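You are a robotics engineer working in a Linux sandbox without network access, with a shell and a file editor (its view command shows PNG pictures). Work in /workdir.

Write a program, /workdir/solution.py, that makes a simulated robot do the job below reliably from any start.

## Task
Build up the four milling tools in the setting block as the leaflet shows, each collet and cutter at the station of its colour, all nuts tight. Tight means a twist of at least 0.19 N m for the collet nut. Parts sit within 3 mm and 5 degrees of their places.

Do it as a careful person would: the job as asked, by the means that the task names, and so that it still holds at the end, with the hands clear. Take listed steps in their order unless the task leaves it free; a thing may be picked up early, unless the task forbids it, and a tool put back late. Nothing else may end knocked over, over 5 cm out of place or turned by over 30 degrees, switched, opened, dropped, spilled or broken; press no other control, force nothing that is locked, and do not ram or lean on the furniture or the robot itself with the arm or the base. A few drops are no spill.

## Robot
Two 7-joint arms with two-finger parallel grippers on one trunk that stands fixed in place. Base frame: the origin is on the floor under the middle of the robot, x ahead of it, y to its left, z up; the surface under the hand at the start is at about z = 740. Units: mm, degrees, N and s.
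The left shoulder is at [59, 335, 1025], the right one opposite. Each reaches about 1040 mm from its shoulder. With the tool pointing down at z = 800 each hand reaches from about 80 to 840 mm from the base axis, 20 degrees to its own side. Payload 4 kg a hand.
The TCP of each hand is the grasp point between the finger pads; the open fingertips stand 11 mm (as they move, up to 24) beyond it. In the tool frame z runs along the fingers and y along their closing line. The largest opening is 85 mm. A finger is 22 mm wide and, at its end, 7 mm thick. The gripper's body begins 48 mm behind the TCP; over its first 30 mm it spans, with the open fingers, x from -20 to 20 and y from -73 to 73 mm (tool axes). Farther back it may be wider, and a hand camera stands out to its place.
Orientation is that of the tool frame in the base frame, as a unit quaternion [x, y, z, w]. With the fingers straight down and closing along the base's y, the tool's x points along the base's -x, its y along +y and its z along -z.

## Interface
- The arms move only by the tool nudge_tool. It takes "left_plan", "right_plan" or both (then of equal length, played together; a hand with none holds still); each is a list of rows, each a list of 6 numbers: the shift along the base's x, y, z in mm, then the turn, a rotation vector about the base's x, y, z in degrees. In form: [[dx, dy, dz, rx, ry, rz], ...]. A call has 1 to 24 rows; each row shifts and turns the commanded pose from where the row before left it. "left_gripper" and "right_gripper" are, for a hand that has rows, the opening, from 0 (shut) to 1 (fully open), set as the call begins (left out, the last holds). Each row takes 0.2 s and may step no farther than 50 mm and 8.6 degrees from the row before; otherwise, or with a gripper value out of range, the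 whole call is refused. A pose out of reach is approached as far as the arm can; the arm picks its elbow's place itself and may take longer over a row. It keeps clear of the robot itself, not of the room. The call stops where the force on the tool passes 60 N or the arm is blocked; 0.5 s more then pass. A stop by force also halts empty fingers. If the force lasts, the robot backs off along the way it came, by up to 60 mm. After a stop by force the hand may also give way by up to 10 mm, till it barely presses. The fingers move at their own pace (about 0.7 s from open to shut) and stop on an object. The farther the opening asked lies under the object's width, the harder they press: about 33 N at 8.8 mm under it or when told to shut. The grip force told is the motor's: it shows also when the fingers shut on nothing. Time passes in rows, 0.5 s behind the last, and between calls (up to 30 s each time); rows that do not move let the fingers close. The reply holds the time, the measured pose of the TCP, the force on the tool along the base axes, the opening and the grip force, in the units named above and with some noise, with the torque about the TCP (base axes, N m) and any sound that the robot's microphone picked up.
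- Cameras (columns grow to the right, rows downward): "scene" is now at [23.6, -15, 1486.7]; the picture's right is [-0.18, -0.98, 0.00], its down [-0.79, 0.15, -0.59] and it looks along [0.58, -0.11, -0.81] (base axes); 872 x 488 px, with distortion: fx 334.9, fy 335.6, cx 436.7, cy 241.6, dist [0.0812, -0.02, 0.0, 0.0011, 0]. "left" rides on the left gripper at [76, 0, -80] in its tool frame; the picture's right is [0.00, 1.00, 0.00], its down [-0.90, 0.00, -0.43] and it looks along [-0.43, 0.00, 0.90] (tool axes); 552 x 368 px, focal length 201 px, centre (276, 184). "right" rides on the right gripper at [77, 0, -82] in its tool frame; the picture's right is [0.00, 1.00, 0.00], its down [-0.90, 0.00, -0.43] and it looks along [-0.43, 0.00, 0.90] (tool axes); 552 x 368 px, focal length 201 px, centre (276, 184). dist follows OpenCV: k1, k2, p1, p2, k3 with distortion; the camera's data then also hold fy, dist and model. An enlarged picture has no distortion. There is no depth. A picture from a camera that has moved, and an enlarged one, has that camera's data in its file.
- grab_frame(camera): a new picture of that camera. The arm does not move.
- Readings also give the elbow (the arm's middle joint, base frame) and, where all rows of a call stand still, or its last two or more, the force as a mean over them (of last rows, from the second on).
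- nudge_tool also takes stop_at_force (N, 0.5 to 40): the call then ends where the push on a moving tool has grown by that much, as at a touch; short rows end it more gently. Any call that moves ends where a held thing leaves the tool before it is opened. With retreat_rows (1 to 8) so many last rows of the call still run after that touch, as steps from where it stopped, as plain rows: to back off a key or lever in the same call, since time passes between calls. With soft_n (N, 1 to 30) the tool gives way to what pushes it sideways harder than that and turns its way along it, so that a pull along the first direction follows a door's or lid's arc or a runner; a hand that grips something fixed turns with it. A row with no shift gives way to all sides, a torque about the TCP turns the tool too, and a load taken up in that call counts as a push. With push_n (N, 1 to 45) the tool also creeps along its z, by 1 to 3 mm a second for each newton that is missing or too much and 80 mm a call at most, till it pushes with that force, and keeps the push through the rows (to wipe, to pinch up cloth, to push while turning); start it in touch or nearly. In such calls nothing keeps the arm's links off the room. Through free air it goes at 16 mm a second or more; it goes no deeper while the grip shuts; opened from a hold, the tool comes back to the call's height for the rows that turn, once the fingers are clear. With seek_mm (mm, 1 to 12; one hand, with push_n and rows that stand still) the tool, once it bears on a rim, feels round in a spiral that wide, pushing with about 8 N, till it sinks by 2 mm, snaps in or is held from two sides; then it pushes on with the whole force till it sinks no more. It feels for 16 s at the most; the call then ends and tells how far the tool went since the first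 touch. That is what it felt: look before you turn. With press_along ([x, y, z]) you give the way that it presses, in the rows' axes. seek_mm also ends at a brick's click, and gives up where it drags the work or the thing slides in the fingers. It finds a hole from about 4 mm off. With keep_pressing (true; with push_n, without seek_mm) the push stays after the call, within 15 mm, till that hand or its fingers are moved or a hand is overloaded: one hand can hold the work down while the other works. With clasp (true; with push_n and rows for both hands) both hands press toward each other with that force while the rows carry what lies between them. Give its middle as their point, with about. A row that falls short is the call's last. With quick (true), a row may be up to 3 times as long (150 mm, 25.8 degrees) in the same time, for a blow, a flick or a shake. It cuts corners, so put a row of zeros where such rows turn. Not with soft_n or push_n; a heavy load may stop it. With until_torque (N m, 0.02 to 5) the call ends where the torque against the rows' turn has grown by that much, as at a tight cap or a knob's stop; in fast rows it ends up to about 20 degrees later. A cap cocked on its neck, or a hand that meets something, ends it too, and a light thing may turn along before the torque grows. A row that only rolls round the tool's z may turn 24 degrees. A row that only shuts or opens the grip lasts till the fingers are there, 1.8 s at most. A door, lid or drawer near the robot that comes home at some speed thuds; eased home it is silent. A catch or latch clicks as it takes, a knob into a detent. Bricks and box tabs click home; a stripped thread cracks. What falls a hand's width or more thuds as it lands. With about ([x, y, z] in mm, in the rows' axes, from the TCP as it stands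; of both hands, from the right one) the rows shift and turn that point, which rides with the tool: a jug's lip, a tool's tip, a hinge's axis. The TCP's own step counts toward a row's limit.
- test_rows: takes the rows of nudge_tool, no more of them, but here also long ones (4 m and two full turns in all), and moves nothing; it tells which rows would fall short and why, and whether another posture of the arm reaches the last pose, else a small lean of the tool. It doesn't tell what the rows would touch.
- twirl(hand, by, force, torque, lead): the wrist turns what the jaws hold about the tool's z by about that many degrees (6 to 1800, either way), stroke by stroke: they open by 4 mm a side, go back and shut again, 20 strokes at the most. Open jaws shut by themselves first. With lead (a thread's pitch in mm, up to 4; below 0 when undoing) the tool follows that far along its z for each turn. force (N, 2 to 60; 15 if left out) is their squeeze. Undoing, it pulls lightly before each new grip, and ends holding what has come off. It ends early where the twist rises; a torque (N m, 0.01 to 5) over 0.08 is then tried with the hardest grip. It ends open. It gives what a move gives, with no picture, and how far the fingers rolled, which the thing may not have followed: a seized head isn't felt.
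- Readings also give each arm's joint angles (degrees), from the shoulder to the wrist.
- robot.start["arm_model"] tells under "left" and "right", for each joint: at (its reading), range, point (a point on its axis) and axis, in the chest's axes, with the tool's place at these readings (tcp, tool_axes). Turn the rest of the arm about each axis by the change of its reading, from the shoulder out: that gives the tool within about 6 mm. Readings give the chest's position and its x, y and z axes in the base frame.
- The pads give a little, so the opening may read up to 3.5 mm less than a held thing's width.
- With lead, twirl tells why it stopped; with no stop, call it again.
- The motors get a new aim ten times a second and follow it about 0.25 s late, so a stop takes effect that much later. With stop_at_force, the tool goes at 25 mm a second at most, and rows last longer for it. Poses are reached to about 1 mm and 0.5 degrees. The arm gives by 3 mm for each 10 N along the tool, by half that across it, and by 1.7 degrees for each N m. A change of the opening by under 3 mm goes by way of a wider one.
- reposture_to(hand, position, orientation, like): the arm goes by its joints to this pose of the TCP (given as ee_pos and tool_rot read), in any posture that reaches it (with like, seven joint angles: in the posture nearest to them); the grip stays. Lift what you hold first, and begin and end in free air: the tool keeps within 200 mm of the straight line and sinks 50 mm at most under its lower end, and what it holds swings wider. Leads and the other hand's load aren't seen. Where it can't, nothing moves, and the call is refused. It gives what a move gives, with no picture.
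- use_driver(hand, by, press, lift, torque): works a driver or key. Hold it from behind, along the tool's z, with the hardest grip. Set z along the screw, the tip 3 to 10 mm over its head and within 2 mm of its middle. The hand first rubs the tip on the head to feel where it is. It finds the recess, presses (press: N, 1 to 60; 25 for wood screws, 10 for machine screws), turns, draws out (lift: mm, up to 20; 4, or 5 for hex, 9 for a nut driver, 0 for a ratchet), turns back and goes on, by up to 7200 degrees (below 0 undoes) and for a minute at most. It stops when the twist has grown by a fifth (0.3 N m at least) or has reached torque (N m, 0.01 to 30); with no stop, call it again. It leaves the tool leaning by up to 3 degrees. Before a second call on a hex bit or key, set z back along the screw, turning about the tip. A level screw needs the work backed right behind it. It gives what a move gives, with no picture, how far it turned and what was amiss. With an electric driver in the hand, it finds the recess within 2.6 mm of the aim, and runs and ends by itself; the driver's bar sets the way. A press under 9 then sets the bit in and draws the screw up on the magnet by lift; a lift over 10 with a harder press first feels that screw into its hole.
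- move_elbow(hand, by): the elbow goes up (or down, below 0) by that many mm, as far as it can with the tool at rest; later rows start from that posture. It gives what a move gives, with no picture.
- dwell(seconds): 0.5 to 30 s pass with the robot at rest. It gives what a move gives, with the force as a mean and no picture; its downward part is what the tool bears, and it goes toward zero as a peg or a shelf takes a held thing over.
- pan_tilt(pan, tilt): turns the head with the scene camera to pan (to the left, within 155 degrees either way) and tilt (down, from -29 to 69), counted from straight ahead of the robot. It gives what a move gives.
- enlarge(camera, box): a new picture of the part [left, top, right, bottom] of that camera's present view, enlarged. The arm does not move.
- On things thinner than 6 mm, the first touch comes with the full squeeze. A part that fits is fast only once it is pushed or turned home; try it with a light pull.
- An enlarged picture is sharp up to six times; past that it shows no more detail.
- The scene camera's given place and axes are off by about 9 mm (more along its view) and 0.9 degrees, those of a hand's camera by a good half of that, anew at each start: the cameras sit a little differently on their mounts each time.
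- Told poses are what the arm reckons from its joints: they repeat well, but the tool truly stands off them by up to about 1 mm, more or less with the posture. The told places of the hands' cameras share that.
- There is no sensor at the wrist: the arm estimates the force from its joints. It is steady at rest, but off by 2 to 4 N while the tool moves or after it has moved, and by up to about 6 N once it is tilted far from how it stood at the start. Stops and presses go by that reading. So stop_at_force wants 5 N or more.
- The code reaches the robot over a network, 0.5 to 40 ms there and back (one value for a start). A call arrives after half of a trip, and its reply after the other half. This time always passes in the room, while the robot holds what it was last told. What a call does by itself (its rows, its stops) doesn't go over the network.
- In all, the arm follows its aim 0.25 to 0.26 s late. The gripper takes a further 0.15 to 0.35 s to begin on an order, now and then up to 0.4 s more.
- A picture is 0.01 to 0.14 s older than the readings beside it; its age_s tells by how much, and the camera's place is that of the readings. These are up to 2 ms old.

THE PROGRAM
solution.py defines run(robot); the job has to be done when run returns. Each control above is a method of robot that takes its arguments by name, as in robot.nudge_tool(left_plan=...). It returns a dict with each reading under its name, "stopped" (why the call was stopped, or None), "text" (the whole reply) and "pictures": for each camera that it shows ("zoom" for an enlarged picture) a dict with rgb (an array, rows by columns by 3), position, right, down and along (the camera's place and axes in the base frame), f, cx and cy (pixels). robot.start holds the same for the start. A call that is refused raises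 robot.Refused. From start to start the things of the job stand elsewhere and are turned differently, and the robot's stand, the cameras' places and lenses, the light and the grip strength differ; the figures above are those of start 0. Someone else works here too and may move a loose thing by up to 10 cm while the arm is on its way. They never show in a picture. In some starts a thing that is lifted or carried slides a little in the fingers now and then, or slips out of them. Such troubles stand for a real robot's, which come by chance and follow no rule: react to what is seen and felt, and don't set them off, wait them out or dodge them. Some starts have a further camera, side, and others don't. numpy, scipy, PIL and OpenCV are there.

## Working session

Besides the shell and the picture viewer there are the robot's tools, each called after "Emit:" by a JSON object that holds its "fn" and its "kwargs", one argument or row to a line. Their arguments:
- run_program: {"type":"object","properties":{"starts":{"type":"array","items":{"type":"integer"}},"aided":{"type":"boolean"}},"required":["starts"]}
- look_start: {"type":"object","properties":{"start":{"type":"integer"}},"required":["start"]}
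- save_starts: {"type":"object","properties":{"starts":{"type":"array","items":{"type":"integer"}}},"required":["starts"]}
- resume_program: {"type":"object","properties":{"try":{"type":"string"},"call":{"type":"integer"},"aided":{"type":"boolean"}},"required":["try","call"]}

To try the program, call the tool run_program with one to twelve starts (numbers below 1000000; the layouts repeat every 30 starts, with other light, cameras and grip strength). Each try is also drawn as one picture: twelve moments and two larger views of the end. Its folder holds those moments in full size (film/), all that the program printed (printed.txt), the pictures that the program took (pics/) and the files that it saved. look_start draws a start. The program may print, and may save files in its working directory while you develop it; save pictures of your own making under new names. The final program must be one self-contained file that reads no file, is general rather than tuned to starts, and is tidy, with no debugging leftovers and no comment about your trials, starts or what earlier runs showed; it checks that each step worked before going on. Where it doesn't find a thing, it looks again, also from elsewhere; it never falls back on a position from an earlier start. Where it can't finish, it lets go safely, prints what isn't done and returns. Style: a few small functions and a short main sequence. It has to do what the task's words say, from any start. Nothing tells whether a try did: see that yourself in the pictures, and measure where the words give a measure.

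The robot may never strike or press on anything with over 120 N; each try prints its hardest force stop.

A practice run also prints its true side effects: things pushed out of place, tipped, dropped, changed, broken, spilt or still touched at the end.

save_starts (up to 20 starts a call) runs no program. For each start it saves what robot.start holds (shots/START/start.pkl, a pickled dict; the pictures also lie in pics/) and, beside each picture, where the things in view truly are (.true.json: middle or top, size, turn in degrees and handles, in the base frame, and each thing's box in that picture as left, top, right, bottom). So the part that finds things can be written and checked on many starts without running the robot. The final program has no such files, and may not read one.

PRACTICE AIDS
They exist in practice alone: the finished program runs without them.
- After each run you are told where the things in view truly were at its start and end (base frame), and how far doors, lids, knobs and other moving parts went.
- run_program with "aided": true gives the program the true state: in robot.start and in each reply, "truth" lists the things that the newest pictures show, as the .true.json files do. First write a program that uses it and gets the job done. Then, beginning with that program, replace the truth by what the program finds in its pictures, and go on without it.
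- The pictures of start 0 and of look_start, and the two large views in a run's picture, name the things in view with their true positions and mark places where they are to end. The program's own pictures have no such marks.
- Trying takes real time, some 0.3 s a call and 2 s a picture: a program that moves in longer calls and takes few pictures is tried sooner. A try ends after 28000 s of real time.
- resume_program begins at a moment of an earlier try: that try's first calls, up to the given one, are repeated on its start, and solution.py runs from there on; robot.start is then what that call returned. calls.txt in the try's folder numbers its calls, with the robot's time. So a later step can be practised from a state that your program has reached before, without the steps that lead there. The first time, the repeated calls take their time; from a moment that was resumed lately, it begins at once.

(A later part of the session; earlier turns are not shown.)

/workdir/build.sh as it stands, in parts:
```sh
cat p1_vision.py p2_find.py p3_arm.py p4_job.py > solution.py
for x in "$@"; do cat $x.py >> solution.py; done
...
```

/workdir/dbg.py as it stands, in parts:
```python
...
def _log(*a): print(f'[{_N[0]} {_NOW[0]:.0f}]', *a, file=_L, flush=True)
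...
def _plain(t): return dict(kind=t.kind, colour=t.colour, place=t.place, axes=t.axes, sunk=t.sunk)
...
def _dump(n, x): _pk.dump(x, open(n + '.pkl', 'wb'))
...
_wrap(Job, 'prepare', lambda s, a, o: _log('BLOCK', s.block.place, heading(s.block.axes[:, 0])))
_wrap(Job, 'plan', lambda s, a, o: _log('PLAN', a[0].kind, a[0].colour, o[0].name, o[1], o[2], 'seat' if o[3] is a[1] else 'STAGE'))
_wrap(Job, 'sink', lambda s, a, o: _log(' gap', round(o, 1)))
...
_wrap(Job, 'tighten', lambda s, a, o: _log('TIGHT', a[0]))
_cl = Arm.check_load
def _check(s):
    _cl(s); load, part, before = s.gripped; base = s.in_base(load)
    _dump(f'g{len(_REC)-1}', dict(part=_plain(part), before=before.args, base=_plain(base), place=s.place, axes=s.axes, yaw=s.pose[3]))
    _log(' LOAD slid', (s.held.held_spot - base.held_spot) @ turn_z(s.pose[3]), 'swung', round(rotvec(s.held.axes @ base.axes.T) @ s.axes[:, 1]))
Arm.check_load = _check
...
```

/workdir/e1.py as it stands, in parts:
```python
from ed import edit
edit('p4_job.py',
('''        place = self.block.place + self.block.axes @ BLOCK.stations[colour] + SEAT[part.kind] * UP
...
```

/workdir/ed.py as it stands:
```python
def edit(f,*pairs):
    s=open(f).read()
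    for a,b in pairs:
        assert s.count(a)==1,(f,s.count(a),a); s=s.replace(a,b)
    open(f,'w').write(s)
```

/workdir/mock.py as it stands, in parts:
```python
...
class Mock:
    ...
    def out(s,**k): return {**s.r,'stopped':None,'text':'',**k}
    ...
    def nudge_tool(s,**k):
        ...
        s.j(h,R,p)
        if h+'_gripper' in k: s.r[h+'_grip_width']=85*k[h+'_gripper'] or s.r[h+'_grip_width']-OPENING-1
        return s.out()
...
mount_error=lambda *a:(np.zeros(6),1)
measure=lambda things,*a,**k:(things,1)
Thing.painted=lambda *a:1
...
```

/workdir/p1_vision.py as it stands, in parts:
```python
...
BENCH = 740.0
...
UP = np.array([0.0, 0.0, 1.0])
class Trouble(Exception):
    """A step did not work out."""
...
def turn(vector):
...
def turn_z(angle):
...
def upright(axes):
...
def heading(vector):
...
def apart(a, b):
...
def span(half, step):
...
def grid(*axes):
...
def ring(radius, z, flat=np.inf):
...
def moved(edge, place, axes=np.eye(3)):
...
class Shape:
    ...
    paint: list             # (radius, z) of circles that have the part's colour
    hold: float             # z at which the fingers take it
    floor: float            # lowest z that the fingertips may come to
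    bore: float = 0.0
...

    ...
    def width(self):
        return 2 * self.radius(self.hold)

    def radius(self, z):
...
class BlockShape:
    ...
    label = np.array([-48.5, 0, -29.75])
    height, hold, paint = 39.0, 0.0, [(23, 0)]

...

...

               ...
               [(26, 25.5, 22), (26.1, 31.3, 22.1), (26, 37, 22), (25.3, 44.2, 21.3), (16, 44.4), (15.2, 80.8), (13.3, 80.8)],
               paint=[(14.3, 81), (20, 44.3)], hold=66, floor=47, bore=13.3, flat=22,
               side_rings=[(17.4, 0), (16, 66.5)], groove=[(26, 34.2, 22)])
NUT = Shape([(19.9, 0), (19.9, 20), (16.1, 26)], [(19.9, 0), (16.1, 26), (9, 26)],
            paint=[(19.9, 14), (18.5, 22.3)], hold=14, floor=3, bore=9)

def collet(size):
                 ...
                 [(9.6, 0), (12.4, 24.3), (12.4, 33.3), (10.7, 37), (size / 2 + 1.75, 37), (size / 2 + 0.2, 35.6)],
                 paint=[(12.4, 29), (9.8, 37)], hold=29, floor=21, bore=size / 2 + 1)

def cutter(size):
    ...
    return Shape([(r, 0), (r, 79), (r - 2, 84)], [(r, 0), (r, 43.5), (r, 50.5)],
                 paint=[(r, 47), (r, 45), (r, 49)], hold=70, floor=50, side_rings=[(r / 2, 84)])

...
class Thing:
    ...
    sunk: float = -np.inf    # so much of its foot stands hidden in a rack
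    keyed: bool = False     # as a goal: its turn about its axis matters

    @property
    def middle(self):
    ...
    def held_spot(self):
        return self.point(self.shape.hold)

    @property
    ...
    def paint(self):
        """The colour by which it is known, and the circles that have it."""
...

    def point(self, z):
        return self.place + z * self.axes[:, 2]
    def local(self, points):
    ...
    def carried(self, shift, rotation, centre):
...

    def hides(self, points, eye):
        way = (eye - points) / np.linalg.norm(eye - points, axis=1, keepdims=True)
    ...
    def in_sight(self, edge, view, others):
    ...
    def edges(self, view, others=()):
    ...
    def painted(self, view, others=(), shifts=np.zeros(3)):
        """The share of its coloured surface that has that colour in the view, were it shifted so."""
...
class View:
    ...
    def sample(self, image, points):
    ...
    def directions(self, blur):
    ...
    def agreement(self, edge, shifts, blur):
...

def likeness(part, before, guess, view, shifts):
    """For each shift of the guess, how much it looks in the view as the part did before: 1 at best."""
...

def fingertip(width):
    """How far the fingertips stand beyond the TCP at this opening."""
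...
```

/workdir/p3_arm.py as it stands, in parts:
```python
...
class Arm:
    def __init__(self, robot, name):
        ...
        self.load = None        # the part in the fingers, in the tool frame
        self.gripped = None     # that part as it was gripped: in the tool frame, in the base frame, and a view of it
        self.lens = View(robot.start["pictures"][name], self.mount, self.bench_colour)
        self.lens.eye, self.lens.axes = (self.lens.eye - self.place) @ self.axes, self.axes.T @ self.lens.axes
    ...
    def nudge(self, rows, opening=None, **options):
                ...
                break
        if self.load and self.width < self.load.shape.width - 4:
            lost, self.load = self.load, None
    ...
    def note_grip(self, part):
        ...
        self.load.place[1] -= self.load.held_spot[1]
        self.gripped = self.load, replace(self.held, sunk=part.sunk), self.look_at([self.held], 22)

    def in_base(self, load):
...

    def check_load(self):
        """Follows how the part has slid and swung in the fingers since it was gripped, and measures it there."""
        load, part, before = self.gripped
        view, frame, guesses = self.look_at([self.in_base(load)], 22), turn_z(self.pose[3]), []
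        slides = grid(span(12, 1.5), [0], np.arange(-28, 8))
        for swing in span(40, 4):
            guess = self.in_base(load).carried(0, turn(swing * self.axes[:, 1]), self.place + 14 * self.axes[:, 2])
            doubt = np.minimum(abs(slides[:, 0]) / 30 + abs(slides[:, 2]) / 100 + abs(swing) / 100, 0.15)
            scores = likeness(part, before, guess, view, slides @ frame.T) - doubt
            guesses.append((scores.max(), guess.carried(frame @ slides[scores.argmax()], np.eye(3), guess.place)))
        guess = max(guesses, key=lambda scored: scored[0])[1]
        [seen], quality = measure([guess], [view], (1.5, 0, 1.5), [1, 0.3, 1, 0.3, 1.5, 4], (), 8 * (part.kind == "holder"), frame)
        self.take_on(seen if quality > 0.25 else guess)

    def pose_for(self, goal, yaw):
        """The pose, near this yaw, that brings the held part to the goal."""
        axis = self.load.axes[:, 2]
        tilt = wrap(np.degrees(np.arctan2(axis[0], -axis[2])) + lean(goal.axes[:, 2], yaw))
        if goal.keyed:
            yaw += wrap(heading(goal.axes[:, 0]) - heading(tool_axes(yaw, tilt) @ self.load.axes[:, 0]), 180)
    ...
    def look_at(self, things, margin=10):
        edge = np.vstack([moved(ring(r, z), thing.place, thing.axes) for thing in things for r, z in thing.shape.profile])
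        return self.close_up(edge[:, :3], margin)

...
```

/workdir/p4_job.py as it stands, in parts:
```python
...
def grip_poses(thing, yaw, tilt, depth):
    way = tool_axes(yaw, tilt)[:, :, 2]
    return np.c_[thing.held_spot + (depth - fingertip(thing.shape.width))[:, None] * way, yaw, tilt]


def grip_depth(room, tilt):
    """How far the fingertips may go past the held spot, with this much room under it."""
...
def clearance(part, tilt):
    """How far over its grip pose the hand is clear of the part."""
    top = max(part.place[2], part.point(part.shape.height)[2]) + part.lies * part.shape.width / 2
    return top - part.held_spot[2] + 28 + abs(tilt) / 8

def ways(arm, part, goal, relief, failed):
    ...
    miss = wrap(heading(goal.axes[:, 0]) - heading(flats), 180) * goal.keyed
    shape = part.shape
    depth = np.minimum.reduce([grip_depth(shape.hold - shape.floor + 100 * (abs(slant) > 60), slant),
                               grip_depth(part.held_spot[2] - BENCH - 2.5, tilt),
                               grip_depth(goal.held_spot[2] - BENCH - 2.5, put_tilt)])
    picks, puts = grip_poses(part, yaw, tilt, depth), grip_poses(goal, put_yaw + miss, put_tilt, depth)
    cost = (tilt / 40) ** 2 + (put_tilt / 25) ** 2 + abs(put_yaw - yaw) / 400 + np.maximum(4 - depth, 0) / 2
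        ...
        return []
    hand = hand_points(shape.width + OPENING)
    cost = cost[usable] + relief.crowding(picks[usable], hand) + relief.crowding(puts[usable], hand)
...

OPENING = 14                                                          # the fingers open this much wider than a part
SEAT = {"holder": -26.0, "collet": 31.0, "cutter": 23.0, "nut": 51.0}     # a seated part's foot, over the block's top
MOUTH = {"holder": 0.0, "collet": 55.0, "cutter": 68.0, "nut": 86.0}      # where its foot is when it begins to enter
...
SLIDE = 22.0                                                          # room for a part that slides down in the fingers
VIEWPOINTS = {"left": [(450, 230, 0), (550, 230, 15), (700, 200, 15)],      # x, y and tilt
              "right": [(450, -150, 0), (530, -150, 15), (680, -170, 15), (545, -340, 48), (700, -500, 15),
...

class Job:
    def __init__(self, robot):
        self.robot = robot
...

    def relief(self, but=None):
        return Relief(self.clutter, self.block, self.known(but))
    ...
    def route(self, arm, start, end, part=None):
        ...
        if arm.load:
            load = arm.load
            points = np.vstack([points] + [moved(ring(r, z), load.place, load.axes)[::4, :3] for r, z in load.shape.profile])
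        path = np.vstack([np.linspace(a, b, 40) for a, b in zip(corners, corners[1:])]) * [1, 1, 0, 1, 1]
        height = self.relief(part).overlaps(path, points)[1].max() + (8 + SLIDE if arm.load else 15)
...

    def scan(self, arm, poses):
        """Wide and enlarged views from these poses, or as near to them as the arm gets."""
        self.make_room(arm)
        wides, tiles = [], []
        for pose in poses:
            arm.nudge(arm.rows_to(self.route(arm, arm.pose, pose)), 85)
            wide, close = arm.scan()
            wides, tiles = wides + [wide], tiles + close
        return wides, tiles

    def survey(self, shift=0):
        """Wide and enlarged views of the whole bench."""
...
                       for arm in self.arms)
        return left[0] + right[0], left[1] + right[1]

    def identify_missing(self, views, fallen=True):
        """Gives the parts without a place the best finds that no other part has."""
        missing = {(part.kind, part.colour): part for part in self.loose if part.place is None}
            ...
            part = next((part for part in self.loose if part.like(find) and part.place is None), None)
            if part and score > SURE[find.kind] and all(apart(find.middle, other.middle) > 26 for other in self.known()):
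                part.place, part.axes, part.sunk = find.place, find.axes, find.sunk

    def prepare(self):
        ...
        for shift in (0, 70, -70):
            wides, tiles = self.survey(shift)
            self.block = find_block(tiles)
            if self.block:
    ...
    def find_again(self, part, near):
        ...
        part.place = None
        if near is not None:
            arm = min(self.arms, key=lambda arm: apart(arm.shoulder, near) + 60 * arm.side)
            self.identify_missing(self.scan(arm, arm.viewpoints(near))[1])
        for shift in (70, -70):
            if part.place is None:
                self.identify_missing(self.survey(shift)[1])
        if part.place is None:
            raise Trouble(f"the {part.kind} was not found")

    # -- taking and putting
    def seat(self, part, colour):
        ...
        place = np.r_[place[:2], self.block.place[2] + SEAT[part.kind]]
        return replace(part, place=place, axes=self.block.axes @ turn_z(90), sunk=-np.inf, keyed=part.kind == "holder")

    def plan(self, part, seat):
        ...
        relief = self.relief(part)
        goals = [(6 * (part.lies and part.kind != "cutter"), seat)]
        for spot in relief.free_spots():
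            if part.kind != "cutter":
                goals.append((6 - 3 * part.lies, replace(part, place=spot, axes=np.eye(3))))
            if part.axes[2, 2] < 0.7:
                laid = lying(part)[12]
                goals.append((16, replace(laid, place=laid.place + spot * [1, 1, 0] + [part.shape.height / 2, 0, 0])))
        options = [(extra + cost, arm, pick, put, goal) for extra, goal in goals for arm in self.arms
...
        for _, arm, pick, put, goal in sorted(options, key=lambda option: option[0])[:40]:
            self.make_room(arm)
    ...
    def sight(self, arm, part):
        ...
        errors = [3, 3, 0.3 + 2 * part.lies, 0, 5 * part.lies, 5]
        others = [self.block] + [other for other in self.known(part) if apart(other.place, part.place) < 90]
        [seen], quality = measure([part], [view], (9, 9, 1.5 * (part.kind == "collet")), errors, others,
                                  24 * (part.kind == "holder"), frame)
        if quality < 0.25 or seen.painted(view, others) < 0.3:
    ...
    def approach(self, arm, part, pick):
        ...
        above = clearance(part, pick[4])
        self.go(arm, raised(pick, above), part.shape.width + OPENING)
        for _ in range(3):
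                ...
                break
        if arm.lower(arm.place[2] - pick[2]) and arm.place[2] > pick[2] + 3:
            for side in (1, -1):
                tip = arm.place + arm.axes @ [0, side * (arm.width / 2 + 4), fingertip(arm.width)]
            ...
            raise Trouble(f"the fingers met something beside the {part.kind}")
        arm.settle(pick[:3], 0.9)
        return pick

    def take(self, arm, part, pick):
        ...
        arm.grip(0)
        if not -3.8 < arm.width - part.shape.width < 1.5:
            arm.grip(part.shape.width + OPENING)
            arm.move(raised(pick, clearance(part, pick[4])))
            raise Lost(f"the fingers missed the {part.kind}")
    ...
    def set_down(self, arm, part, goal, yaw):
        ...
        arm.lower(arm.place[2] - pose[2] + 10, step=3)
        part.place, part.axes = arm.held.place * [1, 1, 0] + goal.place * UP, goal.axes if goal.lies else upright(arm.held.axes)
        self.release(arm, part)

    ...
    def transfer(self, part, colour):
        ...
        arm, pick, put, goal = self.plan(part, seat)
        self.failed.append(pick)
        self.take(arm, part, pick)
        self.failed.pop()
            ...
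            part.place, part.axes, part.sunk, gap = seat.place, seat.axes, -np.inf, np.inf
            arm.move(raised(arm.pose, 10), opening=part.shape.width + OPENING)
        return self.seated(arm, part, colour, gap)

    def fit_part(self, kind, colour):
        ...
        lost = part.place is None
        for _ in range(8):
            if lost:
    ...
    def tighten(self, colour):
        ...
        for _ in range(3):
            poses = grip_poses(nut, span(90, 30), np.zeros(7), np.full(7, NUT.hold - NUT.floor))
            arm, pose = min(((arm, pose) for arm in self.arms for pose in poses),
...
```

View /workdir/v/rv.png

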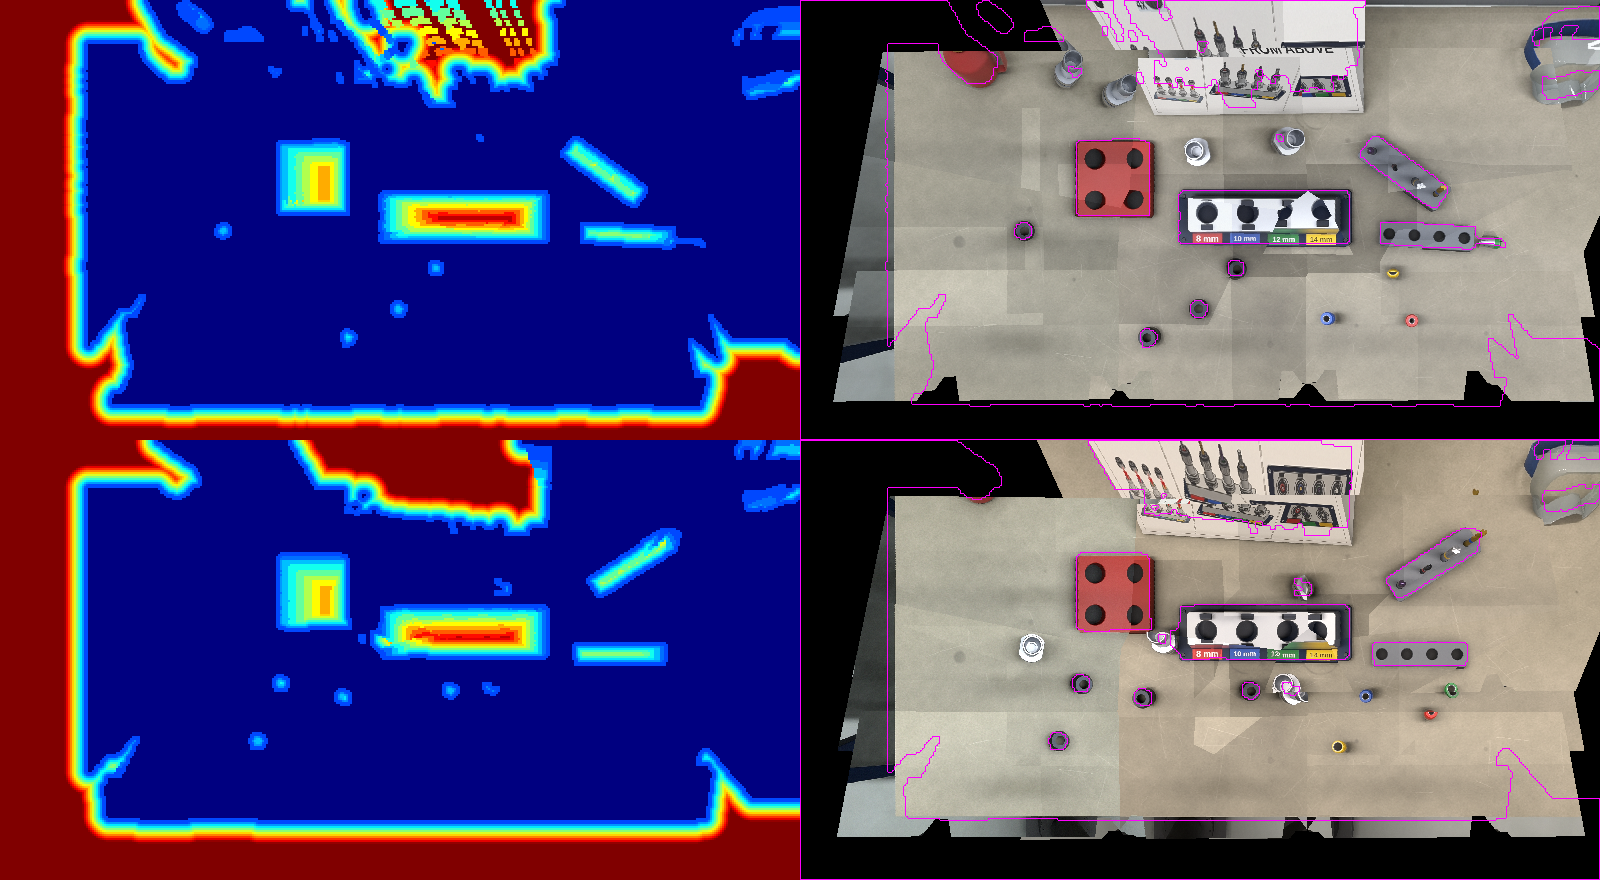

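```bash
cd /workdir && python3 - <<'E'
from ed import edit
import re
s=open('p1_vision.py').read()
a=s.index('def likeness('); b=s.index('def fingertip(')
s=s[:a]+'''def looks(part, view):
    """Points on the part's outside, in its own frame, and the view's edge directions there."""
    skin = part.in_sight(part.shape.skin(), view, ())[:, :3]
    return part.local(skin), view.sample(view.directions(1), skin)


def recognise(guess, known_looks, view, shifts):
    """The guess at the shift at which its edges, its colour and its known looks fit the view best, after its score."""
    skin, was = known_looks
    now = view.sample(view.directions(1) * view.clear, guess.place + skin @ guess.axes.T + shifts[:, None])
    edge = guess.edges(view)
    scores = ((now @ was.conj()).real / np.sqrt((abs(now) ** 2).sum(1) * (abs(was) ** 2).sum() + 1)
              + view.agreement(edge, shifts, 0.3).sum(1) / (len(edge) + 10) + guess.painted(view, (), shifts) / 4)
    return scores.max(), replace(guess, place=guess.place + shifts[scores.argmax()])


'''+s[b:]
open('p1_vision.py','w').write(s)
edit('p1_vision.py',
('    hold: float             # z at which the fingers take it\n','    holds: tuple            # z at which the fingers take it; then other z that will do to shift it as it lies\n'),
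('return 2 * self.radius(self.hold)','return 2 * self.radius(self.holds[0])'),
('height, hold, paint = 39.0, 0.0, [(23, 0)]','height, holds, paint = 39.0, (0,), [(23, 0)]'),
('hold=66, floor=47','holds=(66, 11), floor=47'),('hold=14, floor=3','holds=(14,), floor=3'),
('hold=29, floor=21','holds=(29, 12), floor=21'),('hold=70, floor=50','holds=(70, 42, 14), floor=50'),
('''    keyed: bool = False     # as a goal: its turn about its axis matters
''','''    keyed: bool = False     # as a goal: its turn about its axis matters
    hold: int = 0           # which of the shape's holds is used
'''),
('''        return self.point(self.shape.hold)
''','''        return self.point(self.shape.holds[self.hold])

    @property
    def width(self):
        return 2 * self.shape.radius(self.shape.holds[self.hold])

    @property
    def opening(self):
        """How wide the fingers open for it."""
        return self.width + (9 if self.lies else 14)

    @property
    def hull(self):
        return np.vstack([moved(ring(r, z), self.place, self.axes)[:, :3] for r, z in self.shape.profile])
'''),
('''    def hides(self, points, eye):''','''    def turned(self, vector, z):
        """Turned by this rotation vector about the point at z on its axis."""
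        return self.carried(0, turn(vector), self.point(z))

    def hides(self, points, eye):'''))
s=open('p3_arm.py').read()
a=s.index('    def check_load(self):'); b=s.index('    def pose_for(')
s=s[:a]+'''    def check_load(self):
        """Measures how the part sits in the fingers. It may have slid down; if that does not explain the view, swung."""
        first = self.in_base(self.first_load)
        view, frame = self.look_at([first], 22), turn_z(self.pose[3])

        def best(swings, play):
            shifts = grid(span(play, 0.75), span(0.5, 0.5), span(1, 1)) @ frame.T
            guesses = [first.carried(-slide * UP, turn(swing * self.axes[:, 1]), first.held_spot)
                       for swing in swings for slide in range(0, 27, 3)]
            return max((recognise(guess, self.load_looks, view, shifts) for guess in guesses), key=lambda scored: scored[0])

        score, guess = best([0], 0.75)
        if score < 0.8:
            swung_score, swung = best(span(45, 3), 7.5)
            guess = swung if swung_score > score + 0.3 else guess
        [seen], quality = measure([guess], [view], (1.5, 0, 1.5), [1, 0.3, 1, 0.3, 1, 4], (), 8 * (first.kind == "holder"), frame)
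        self.take_on(seen if quality > 0.25 else guess)

'''+s[b:]
open('p3_arm.py','w').write(s)
edit('p3_arm.py',
('''        self.gripped = None     # that part as it was gripped: in the tool frame, in the base frame, and a view of it
''','''        self.first_load = self.load_looks = None        # how that part sat, and how it looked, when it was gripped
'''),
('''        self.gripped = self.load, replace(self.held, sunk=part.sunk), self.look_at([self.held], 22)
''','''        self.first_load = self.load
        self.load_looks = looks(replace(self.held, sunk=part.sunk), self.look_at([self.held], 22))
'''),
('self.width < self.load.shape.width - 4','self.width < self.load.width - 4'),
('''        edge = np.vstack([moved(ring(r, z), thing.place, thing.axes) for thing in things for r, z in thing.shape.profile])
        return self.close_up(edge[:, :3], margin)''','''        return self.close_up(np.vstack([thing.hull for thing in things]), margin)'''))
edit('p4_job.py',
('fingertip(thing.shape.width)','fingertip(thing.width)'),
('''    top = max(part.place[2], part.point(part.shape.height)[2]) + part.lies * part.shape.width / 2
    return top - part.held_spot[2] + 28 + abs(tilt) / 8''','''    return part.hull[:, 2].max() - part.held_spot[2] + 28 + abs(tilt) / 8'''),
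('''    shape = part.shape
    depth = np.minimum.reduce([grip_depth(shape.hold - shape.floor + 100 * (abs(slant) > 60), slant),
                               grip_depth(part.held_spot[2] - BENCH - 2.5, tilt),
                               grip_depth(goal.held_spot[2] - BENCH - 2.5, put_tilt)])
''','''    depth = np.minimum.reduce([grip_depth(part.shape.holds[0] - part.shape.floor + 100 * (abs(slant) > 60), slant),
                               grip_depth(room_under(part), tilt), grip_depth(room_under(goal), put_tilt)])
'''),
('''def grip_depth(room, tilt):''','''def room_under(part):
    return part.held_spot[2] - max(part.hull[:, 2].min(), BENCH) - (1 if part.kind == "cutter" else 2.5)


def grip_depth(room, tilt):'''),
('hand_points(shape.width + OPENING)','hand_points(part.opening)'),
('''OPENING = 14                                                          # the fingers open this much wider than a part
''',''),
('''            load = arm.load
            points = np.vstack([points] + [moved(ring(r, z), load.place, load.axes)[::4, :3] for r, z in load.shape.profile])
''','''            points = np.vstack([points, arm.load.hull[::4]])
'''),
('''(450, 230, 0), (550, 230, 15), (700, 200, 15)]''','''(450, 230, 0), (545, 270, 48), (550, 230, 15), (700, 200, 15)]'''),
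('''    def scan(self, arm, poses):
        """Wide and enlarged views from these poses, or as near to them as the arm gets."""
        self.make_room(arm)
        wides, tiles = [], []
        for pose in poses:
            arm.nudge(arm.rows_to(self.route(arm, arm.pose, pose)), 85)
            wide, close = arm.scan()
            wides, tiles = wides + [wide], tiles + close
        return wides, tiles

    def survey(self, shift=0):
        """Wide and enlarged views of the whole bench."""
        left, right = (self.scan(arm, [viewpoint(x, y + shift, 0, tilt) for x, y, tilt in VIEWPOINTS[arm.name]])
                       for arm in self.arms)
        return left[0] + right[0], left[1] + right[1]
''','''    def visit(self, arm, poses):
        """Yields the arm at each of these poses, or as near to it as it gets."""
        self.make_room(arm)
        for pose in poses:
            arm.nudge(arm.rows_to(self.route(arm, arm.pose, pose)), 85)
            yield arm

    def visit_near(self, place):
        arm = min(self.arms, key=lambda arm: apart(arm.shoulder, place) + 60 * arm.side)
        return self.visit(arm, arm.viewpoints(place))

    def visit_all(self, shift):
        for arm in self.arms:
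            yield from self.visit(arm, [viewpoint(x, y + shift, 0, tilt) for x, y, tilt in VIEWPOINTS[arm.name]])

    def inspect(self, find):
        """The find as measured in close-ups from two sides; None if they do not bear it out."""
        views = [arm.look_at([find], 25) for arm in self.visit_near(find.middle)]
        others, guesses = self.around(find), [find]
        if find.lies:
            across, mark = turn_z(heading(find.axes[:, 2]))[:, 1], find.paint[1][0][1]
            guesses = [find.turned(pitch * across, mark) for pitch in (0, -14, 14)]
            guesses += [guess.turned(180 * UP, mark) for guess in guesses if find.kind == "cutter"]
        errors = [3, 3, 3, 5, 5, 5] if find.lies else [3, 3, 1, 0, 0, 5]
        [seen], quality = max((measure([guess], views, (9, 9, 15 * find.lies), errors, others, 90 * (find.kind == "holder"))
                               for guess in guesses), key=lambda result: result[1])
        return seen if quality > 0.35 and max(seen.painted(view, others) for view in views) > 0.4 else None
'''),
('''        """Gives the parts without a place the best finds that no other part has."""''','''        """Gives the parts without a place the best finds that no other part has. Doubtful finds are inspected first."""'''),
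('''            if part and score > SURE[find.kind] and all(apart(find.middle, other.middle) > 26 for other in self.known()):
                part.place, part.axes, part.sunk = find.place, find.axes, find.sunk
''','''            sure = score > SURE[find.kind] and not find.lies
            if part and (sure or fallen and score > 0.25) and not any(find.clashes(other) for other in self.known()):
                find = find if sure else self.inspect(find)
                if find:
                    part.place, part.axes, part.sunk = find.place, find.axes, find.sunk
'''),
('''            wides, tiles = self.survey(shift)
''','''            wides, tiles = scans(self.visit_all(shift))
'''),
('''        if near is not None:
            arm = min(self.arms, key=lambda arm: apart(arm.shoulder, near) + 60 * arm.side)
            self.identify_missing(self.scan(arm, arm.viewpoints(near))[1])
        for shift in (70, -70):
            if part.place is None:
                self.identify_missing(self.survey(shift)[1])
        if part.place is None:
            raise Trouble(f"the {part.kind} was not found")
''','''        for visits in [self.visit_near(near)] * (near is not None) + [self.visit_all(70), self.visit_all(-70)]:
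            self.identify_missing(scans(visits)[1])
            if part.place is not None:
                return
        raise Trouble(f"the {part.kind} was not found")
'''),
('''class Job:
''','''def scans(visits):
    """The wide views, and the enlarged ones, that the arms take on these visits."""
    wides, tiles = zip(*(arm.scan() for arm in visits))
    return wides, sum(tiles, [])


class Job:
'''),
('''    def relief(self, but=None):''','''    def around(self, part):
        return [self.block] + [other for other in self.known(part) if apart(other.middle, part.middle) < 100]

    def relief(self, but=None):'''),
('''        others = [self.block] + [other for other in self.known(part) if apart(other.place, part.place) < 90]
''','''        others = self.around(part)
'''),
('''                                  24 * (part.kind == "holder"), frame)''','''                                  (24 + 66 * part.lies) * (part.kind == "holder"), frame)'''),
('sunk=-np.inf, keyed=part.kind == "holder")','sunk=-np.inf, keyed=part.kind == "holder", hold=0)'),
('''        goals = [(6 * (part.lies and part.kind != "cutter"), seat)]
        for spot in relief.free_spots():
            if part.kind != "cutter":
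                goals.append((6 - 3 * part.lies, replace(part, place=spot, axes=np.eye(3))))
            if part.axes[2, 2] < 0.7:
                laid = lying(part)[12]
                goals.append((16, replace(laid, place=laid.place + spot * [1, 1, 0] + [part.shape.height / 2, 0, 0])))
        options = [(extra + cost, arm, pick, put, goal) for extra, goal in goals for arm in self.arms
                   for cost, pick, put in ways(arm, part, goal, relief, self.failed)]
''','''        goals = [(0, seat)] if part.kind == "cutter" or not part.lies else []
        for spot in relief.free_spots():
            if part.kind != "cutter":
                goals.append((6 * (not part.lies), replace(part, place=spot, axes=np.eye(3), hold=0)))
            if part.axes[2, 2] < 0.7:
                laid = lying(part)[12]
                laid.place = laid.place + spot * [1, 1, 0] + [part.shape.height / 2, 0, 0]
                goals += [(10, replace(laid, hold=hold)) for hold in range(len(part.shape.holds))]
        options = [(extra + cost, arm, pick, put, goal) for extra, goal in goals for arm in self.arms
                   for cost, pick, put in ways(arm, replace(part, hold=goal.hold), goal, relief, self.failed)]
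'''),
('self.go(arm, raised(pick, above), part.shape.width + OPENING)','self.go(arm, raised(pick, above), part.opening)'),
('''        if arm.lower(arm.place[2] - pick[2]) and arm.place[2] > pick[2] + 3:
''','''        thin = part.lies and part.kind == "cutter"      # the fingertips feel for what it lies on
        if arm.lower(arm.place[2] - pick[2] + 4 * thin, step=4 - 2 * thin) and arm.place[2] > pick[2] + 3:
'''),
('''        arm.settle(pick[:3], 0.9)
''','''        if not thin:
            arm.settle(pick[:3], 0.9)
'''),
('''        if not -3.8 < arm.width - part.shape.width < 1.5:
            arm.grip(part.shape.width + OPENING)
''','''        if not -3.8 < arm.width - part.width < 1.5 + part.lies:
            arm.grip(part.opening)
'''),
('''        part.place, part.axes = arm.held.place * [1, 1, 0] + goal.place * UP, goal.axes if goal.lies else upright(arm.held.axes)
''','''        part.place = arm.held.place * [1, 1, 0] + goal.place * UP
        part.axes = arm.held.axes if goal.lies else upright(arm.held.axes)
'''),
('''        self.failed.append(pick)
''','''        part.hold = goal.hold
        self.failed.append(pick)
'''),
('opening=part.shape.width + OPENING)\n        return self.seated','opening=part.opening)\n        return self.seated'),
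('for _ in range(8):','for _ in range(12):'),
('NUT.hold - NUT.floor','NUT.holds[0] - NUT.floor'))
edit('p1_vision.py',('''    def point(self, z):''','''    def clashes(self, other):
        """Whether the two would take up the same room."""
        return apart(self.middle, other.middle) < (14 if self.lies or other.lies else 26)

    def point(self, z):'''))
edit('dbg.py',
('''_cl(s); load, part, before = s.gripped; base = s.in_base(load)
    _dump(f'g{len(_REC)-1}', dict(part=_plain(part), before=before.args, base=_plain(base), place=s.place, axes=s.axes, yaw=s.pose[3]))
    _log(' LOAD slid',''','''_SC.clear(); _cl(s); part, before = _LK['x']; base = s.in_base(s.first_load)
    _dump(f'g{len(_REC)-1}', dict(part=_plain(part), before=before.args, base=_plain(base), place=s.place, axes=s.axes, yaw=s.pose[3]))
    _log(f' LOAD {max(_SC[:9]):.2f} {max(_SC):.2f} slid','''),
('_cl = Arm.check_load\n','''_cl = Arm.check_load; _LK = {}; _SC = []; _lo = looks; _re = recognise
def looks(part, view): _LK['x'] = part, view; return _lo(part, view)
def recognise(*a): o = _re(*a); _SC.append(o[0]); return o
_pr = print
def print(*a, **k):
    if 'file' in k: return _pr(*a, **k)
    if 'trying again' not in str(a[0]): _pr(str(a[0])[:90])
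'''),
("a[0].colour, o[0].name, o[1], o[2], 'seat' if o[3] is a[1] else 'STAGE')","a[0].colour, o[0].name, o[1], o[2], 'seat' if o[3] is a[1] else f'STAGE hold {o[3].hold} lies {o[3].lies}')"))
edit('mock.py',("-OPENING-1","-15"),("measure=lambda","Arm.check_load=lambda s:None; looks=lambda *a:None; Job.inspect=lambda s,f:f\nmeasure=lambda"))
E
grep -n "OPENING\|\.hold\b" p*.py; python3 mock.py 2 v | tail -22
```

```text
p1_vision.py:193:        return self.point(self.shape.holds[self.hold])
p1_vision.py:197:        return 2 * self.shape.radius(self.shape.holds[self.hold])
p4_job.py:260:                   for cost, pick, put in ways(arm, replace(part, hold=goal.hold), goal, relief, self.failed)]
p4_job.py:394:        part.hold = goal.hold
collet green right [ 576. -707.  768.  -85.   16.] [482. -32. 769. 180.  16.] STAGE
green station: the fingers missed the collet; trying again
collet green right [ 576. -707.  768.   95.  -16.] [482. -32. 769.   0. -16.] STAGE
green station: the fingers missed the collet; trying again
collet green right [ 575. -700.  768.  -85.  -16.] [490. -32. 769. 180. -16.] STAGE
green station: the fingers missed the collet; trying again
collet green right [ 576. -711.  766.  -85.    0.] [478. -32. 767. 180.   0.] STAGE
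green station: the fingers missed the collet; trying again
collet green right [ 575. -700.  768.   95.   16.] [ 482. -352.  769.    0.   16.] STAGE
green station: the fingers missed the collet; trying again
collet yellow right [ 512. -508.  784.    0.    0.] [ 630. -364.  854.    0.    0.] seat
cutter red right [ 726. -509.  823.   20.    8.] [ 629. -136.  881.   20.    8.] seat
cutter blue right [ 667. -590.  823.   20.    8.] [ 629. -212.  881.   20.    8.] seat
cutter yellow right [ 697. -549.  823.   10.    8.] [ 629. -364.  881.   10.    8.] seat
nut black left [594. 232. 768. -40.  16.] [ 627. -133.  858.  -40.   16.] seat
nut black right [384. -20. 766.  20.   0.] [ 630. -212.  856.    0.    0.] seat
nut black right [ 440. -120.  766.    0.    0.] [ 630. -364.  856.    0.    0.] seat
The green tool is not finished: the collet could not be fitted.
The red tool is not finished: the nut did not screw down.
The blue tool is not finished: the nut did not screw down.
The yellow tool is not finished: the nut did not screw down.
281 calls 1947 rows
```

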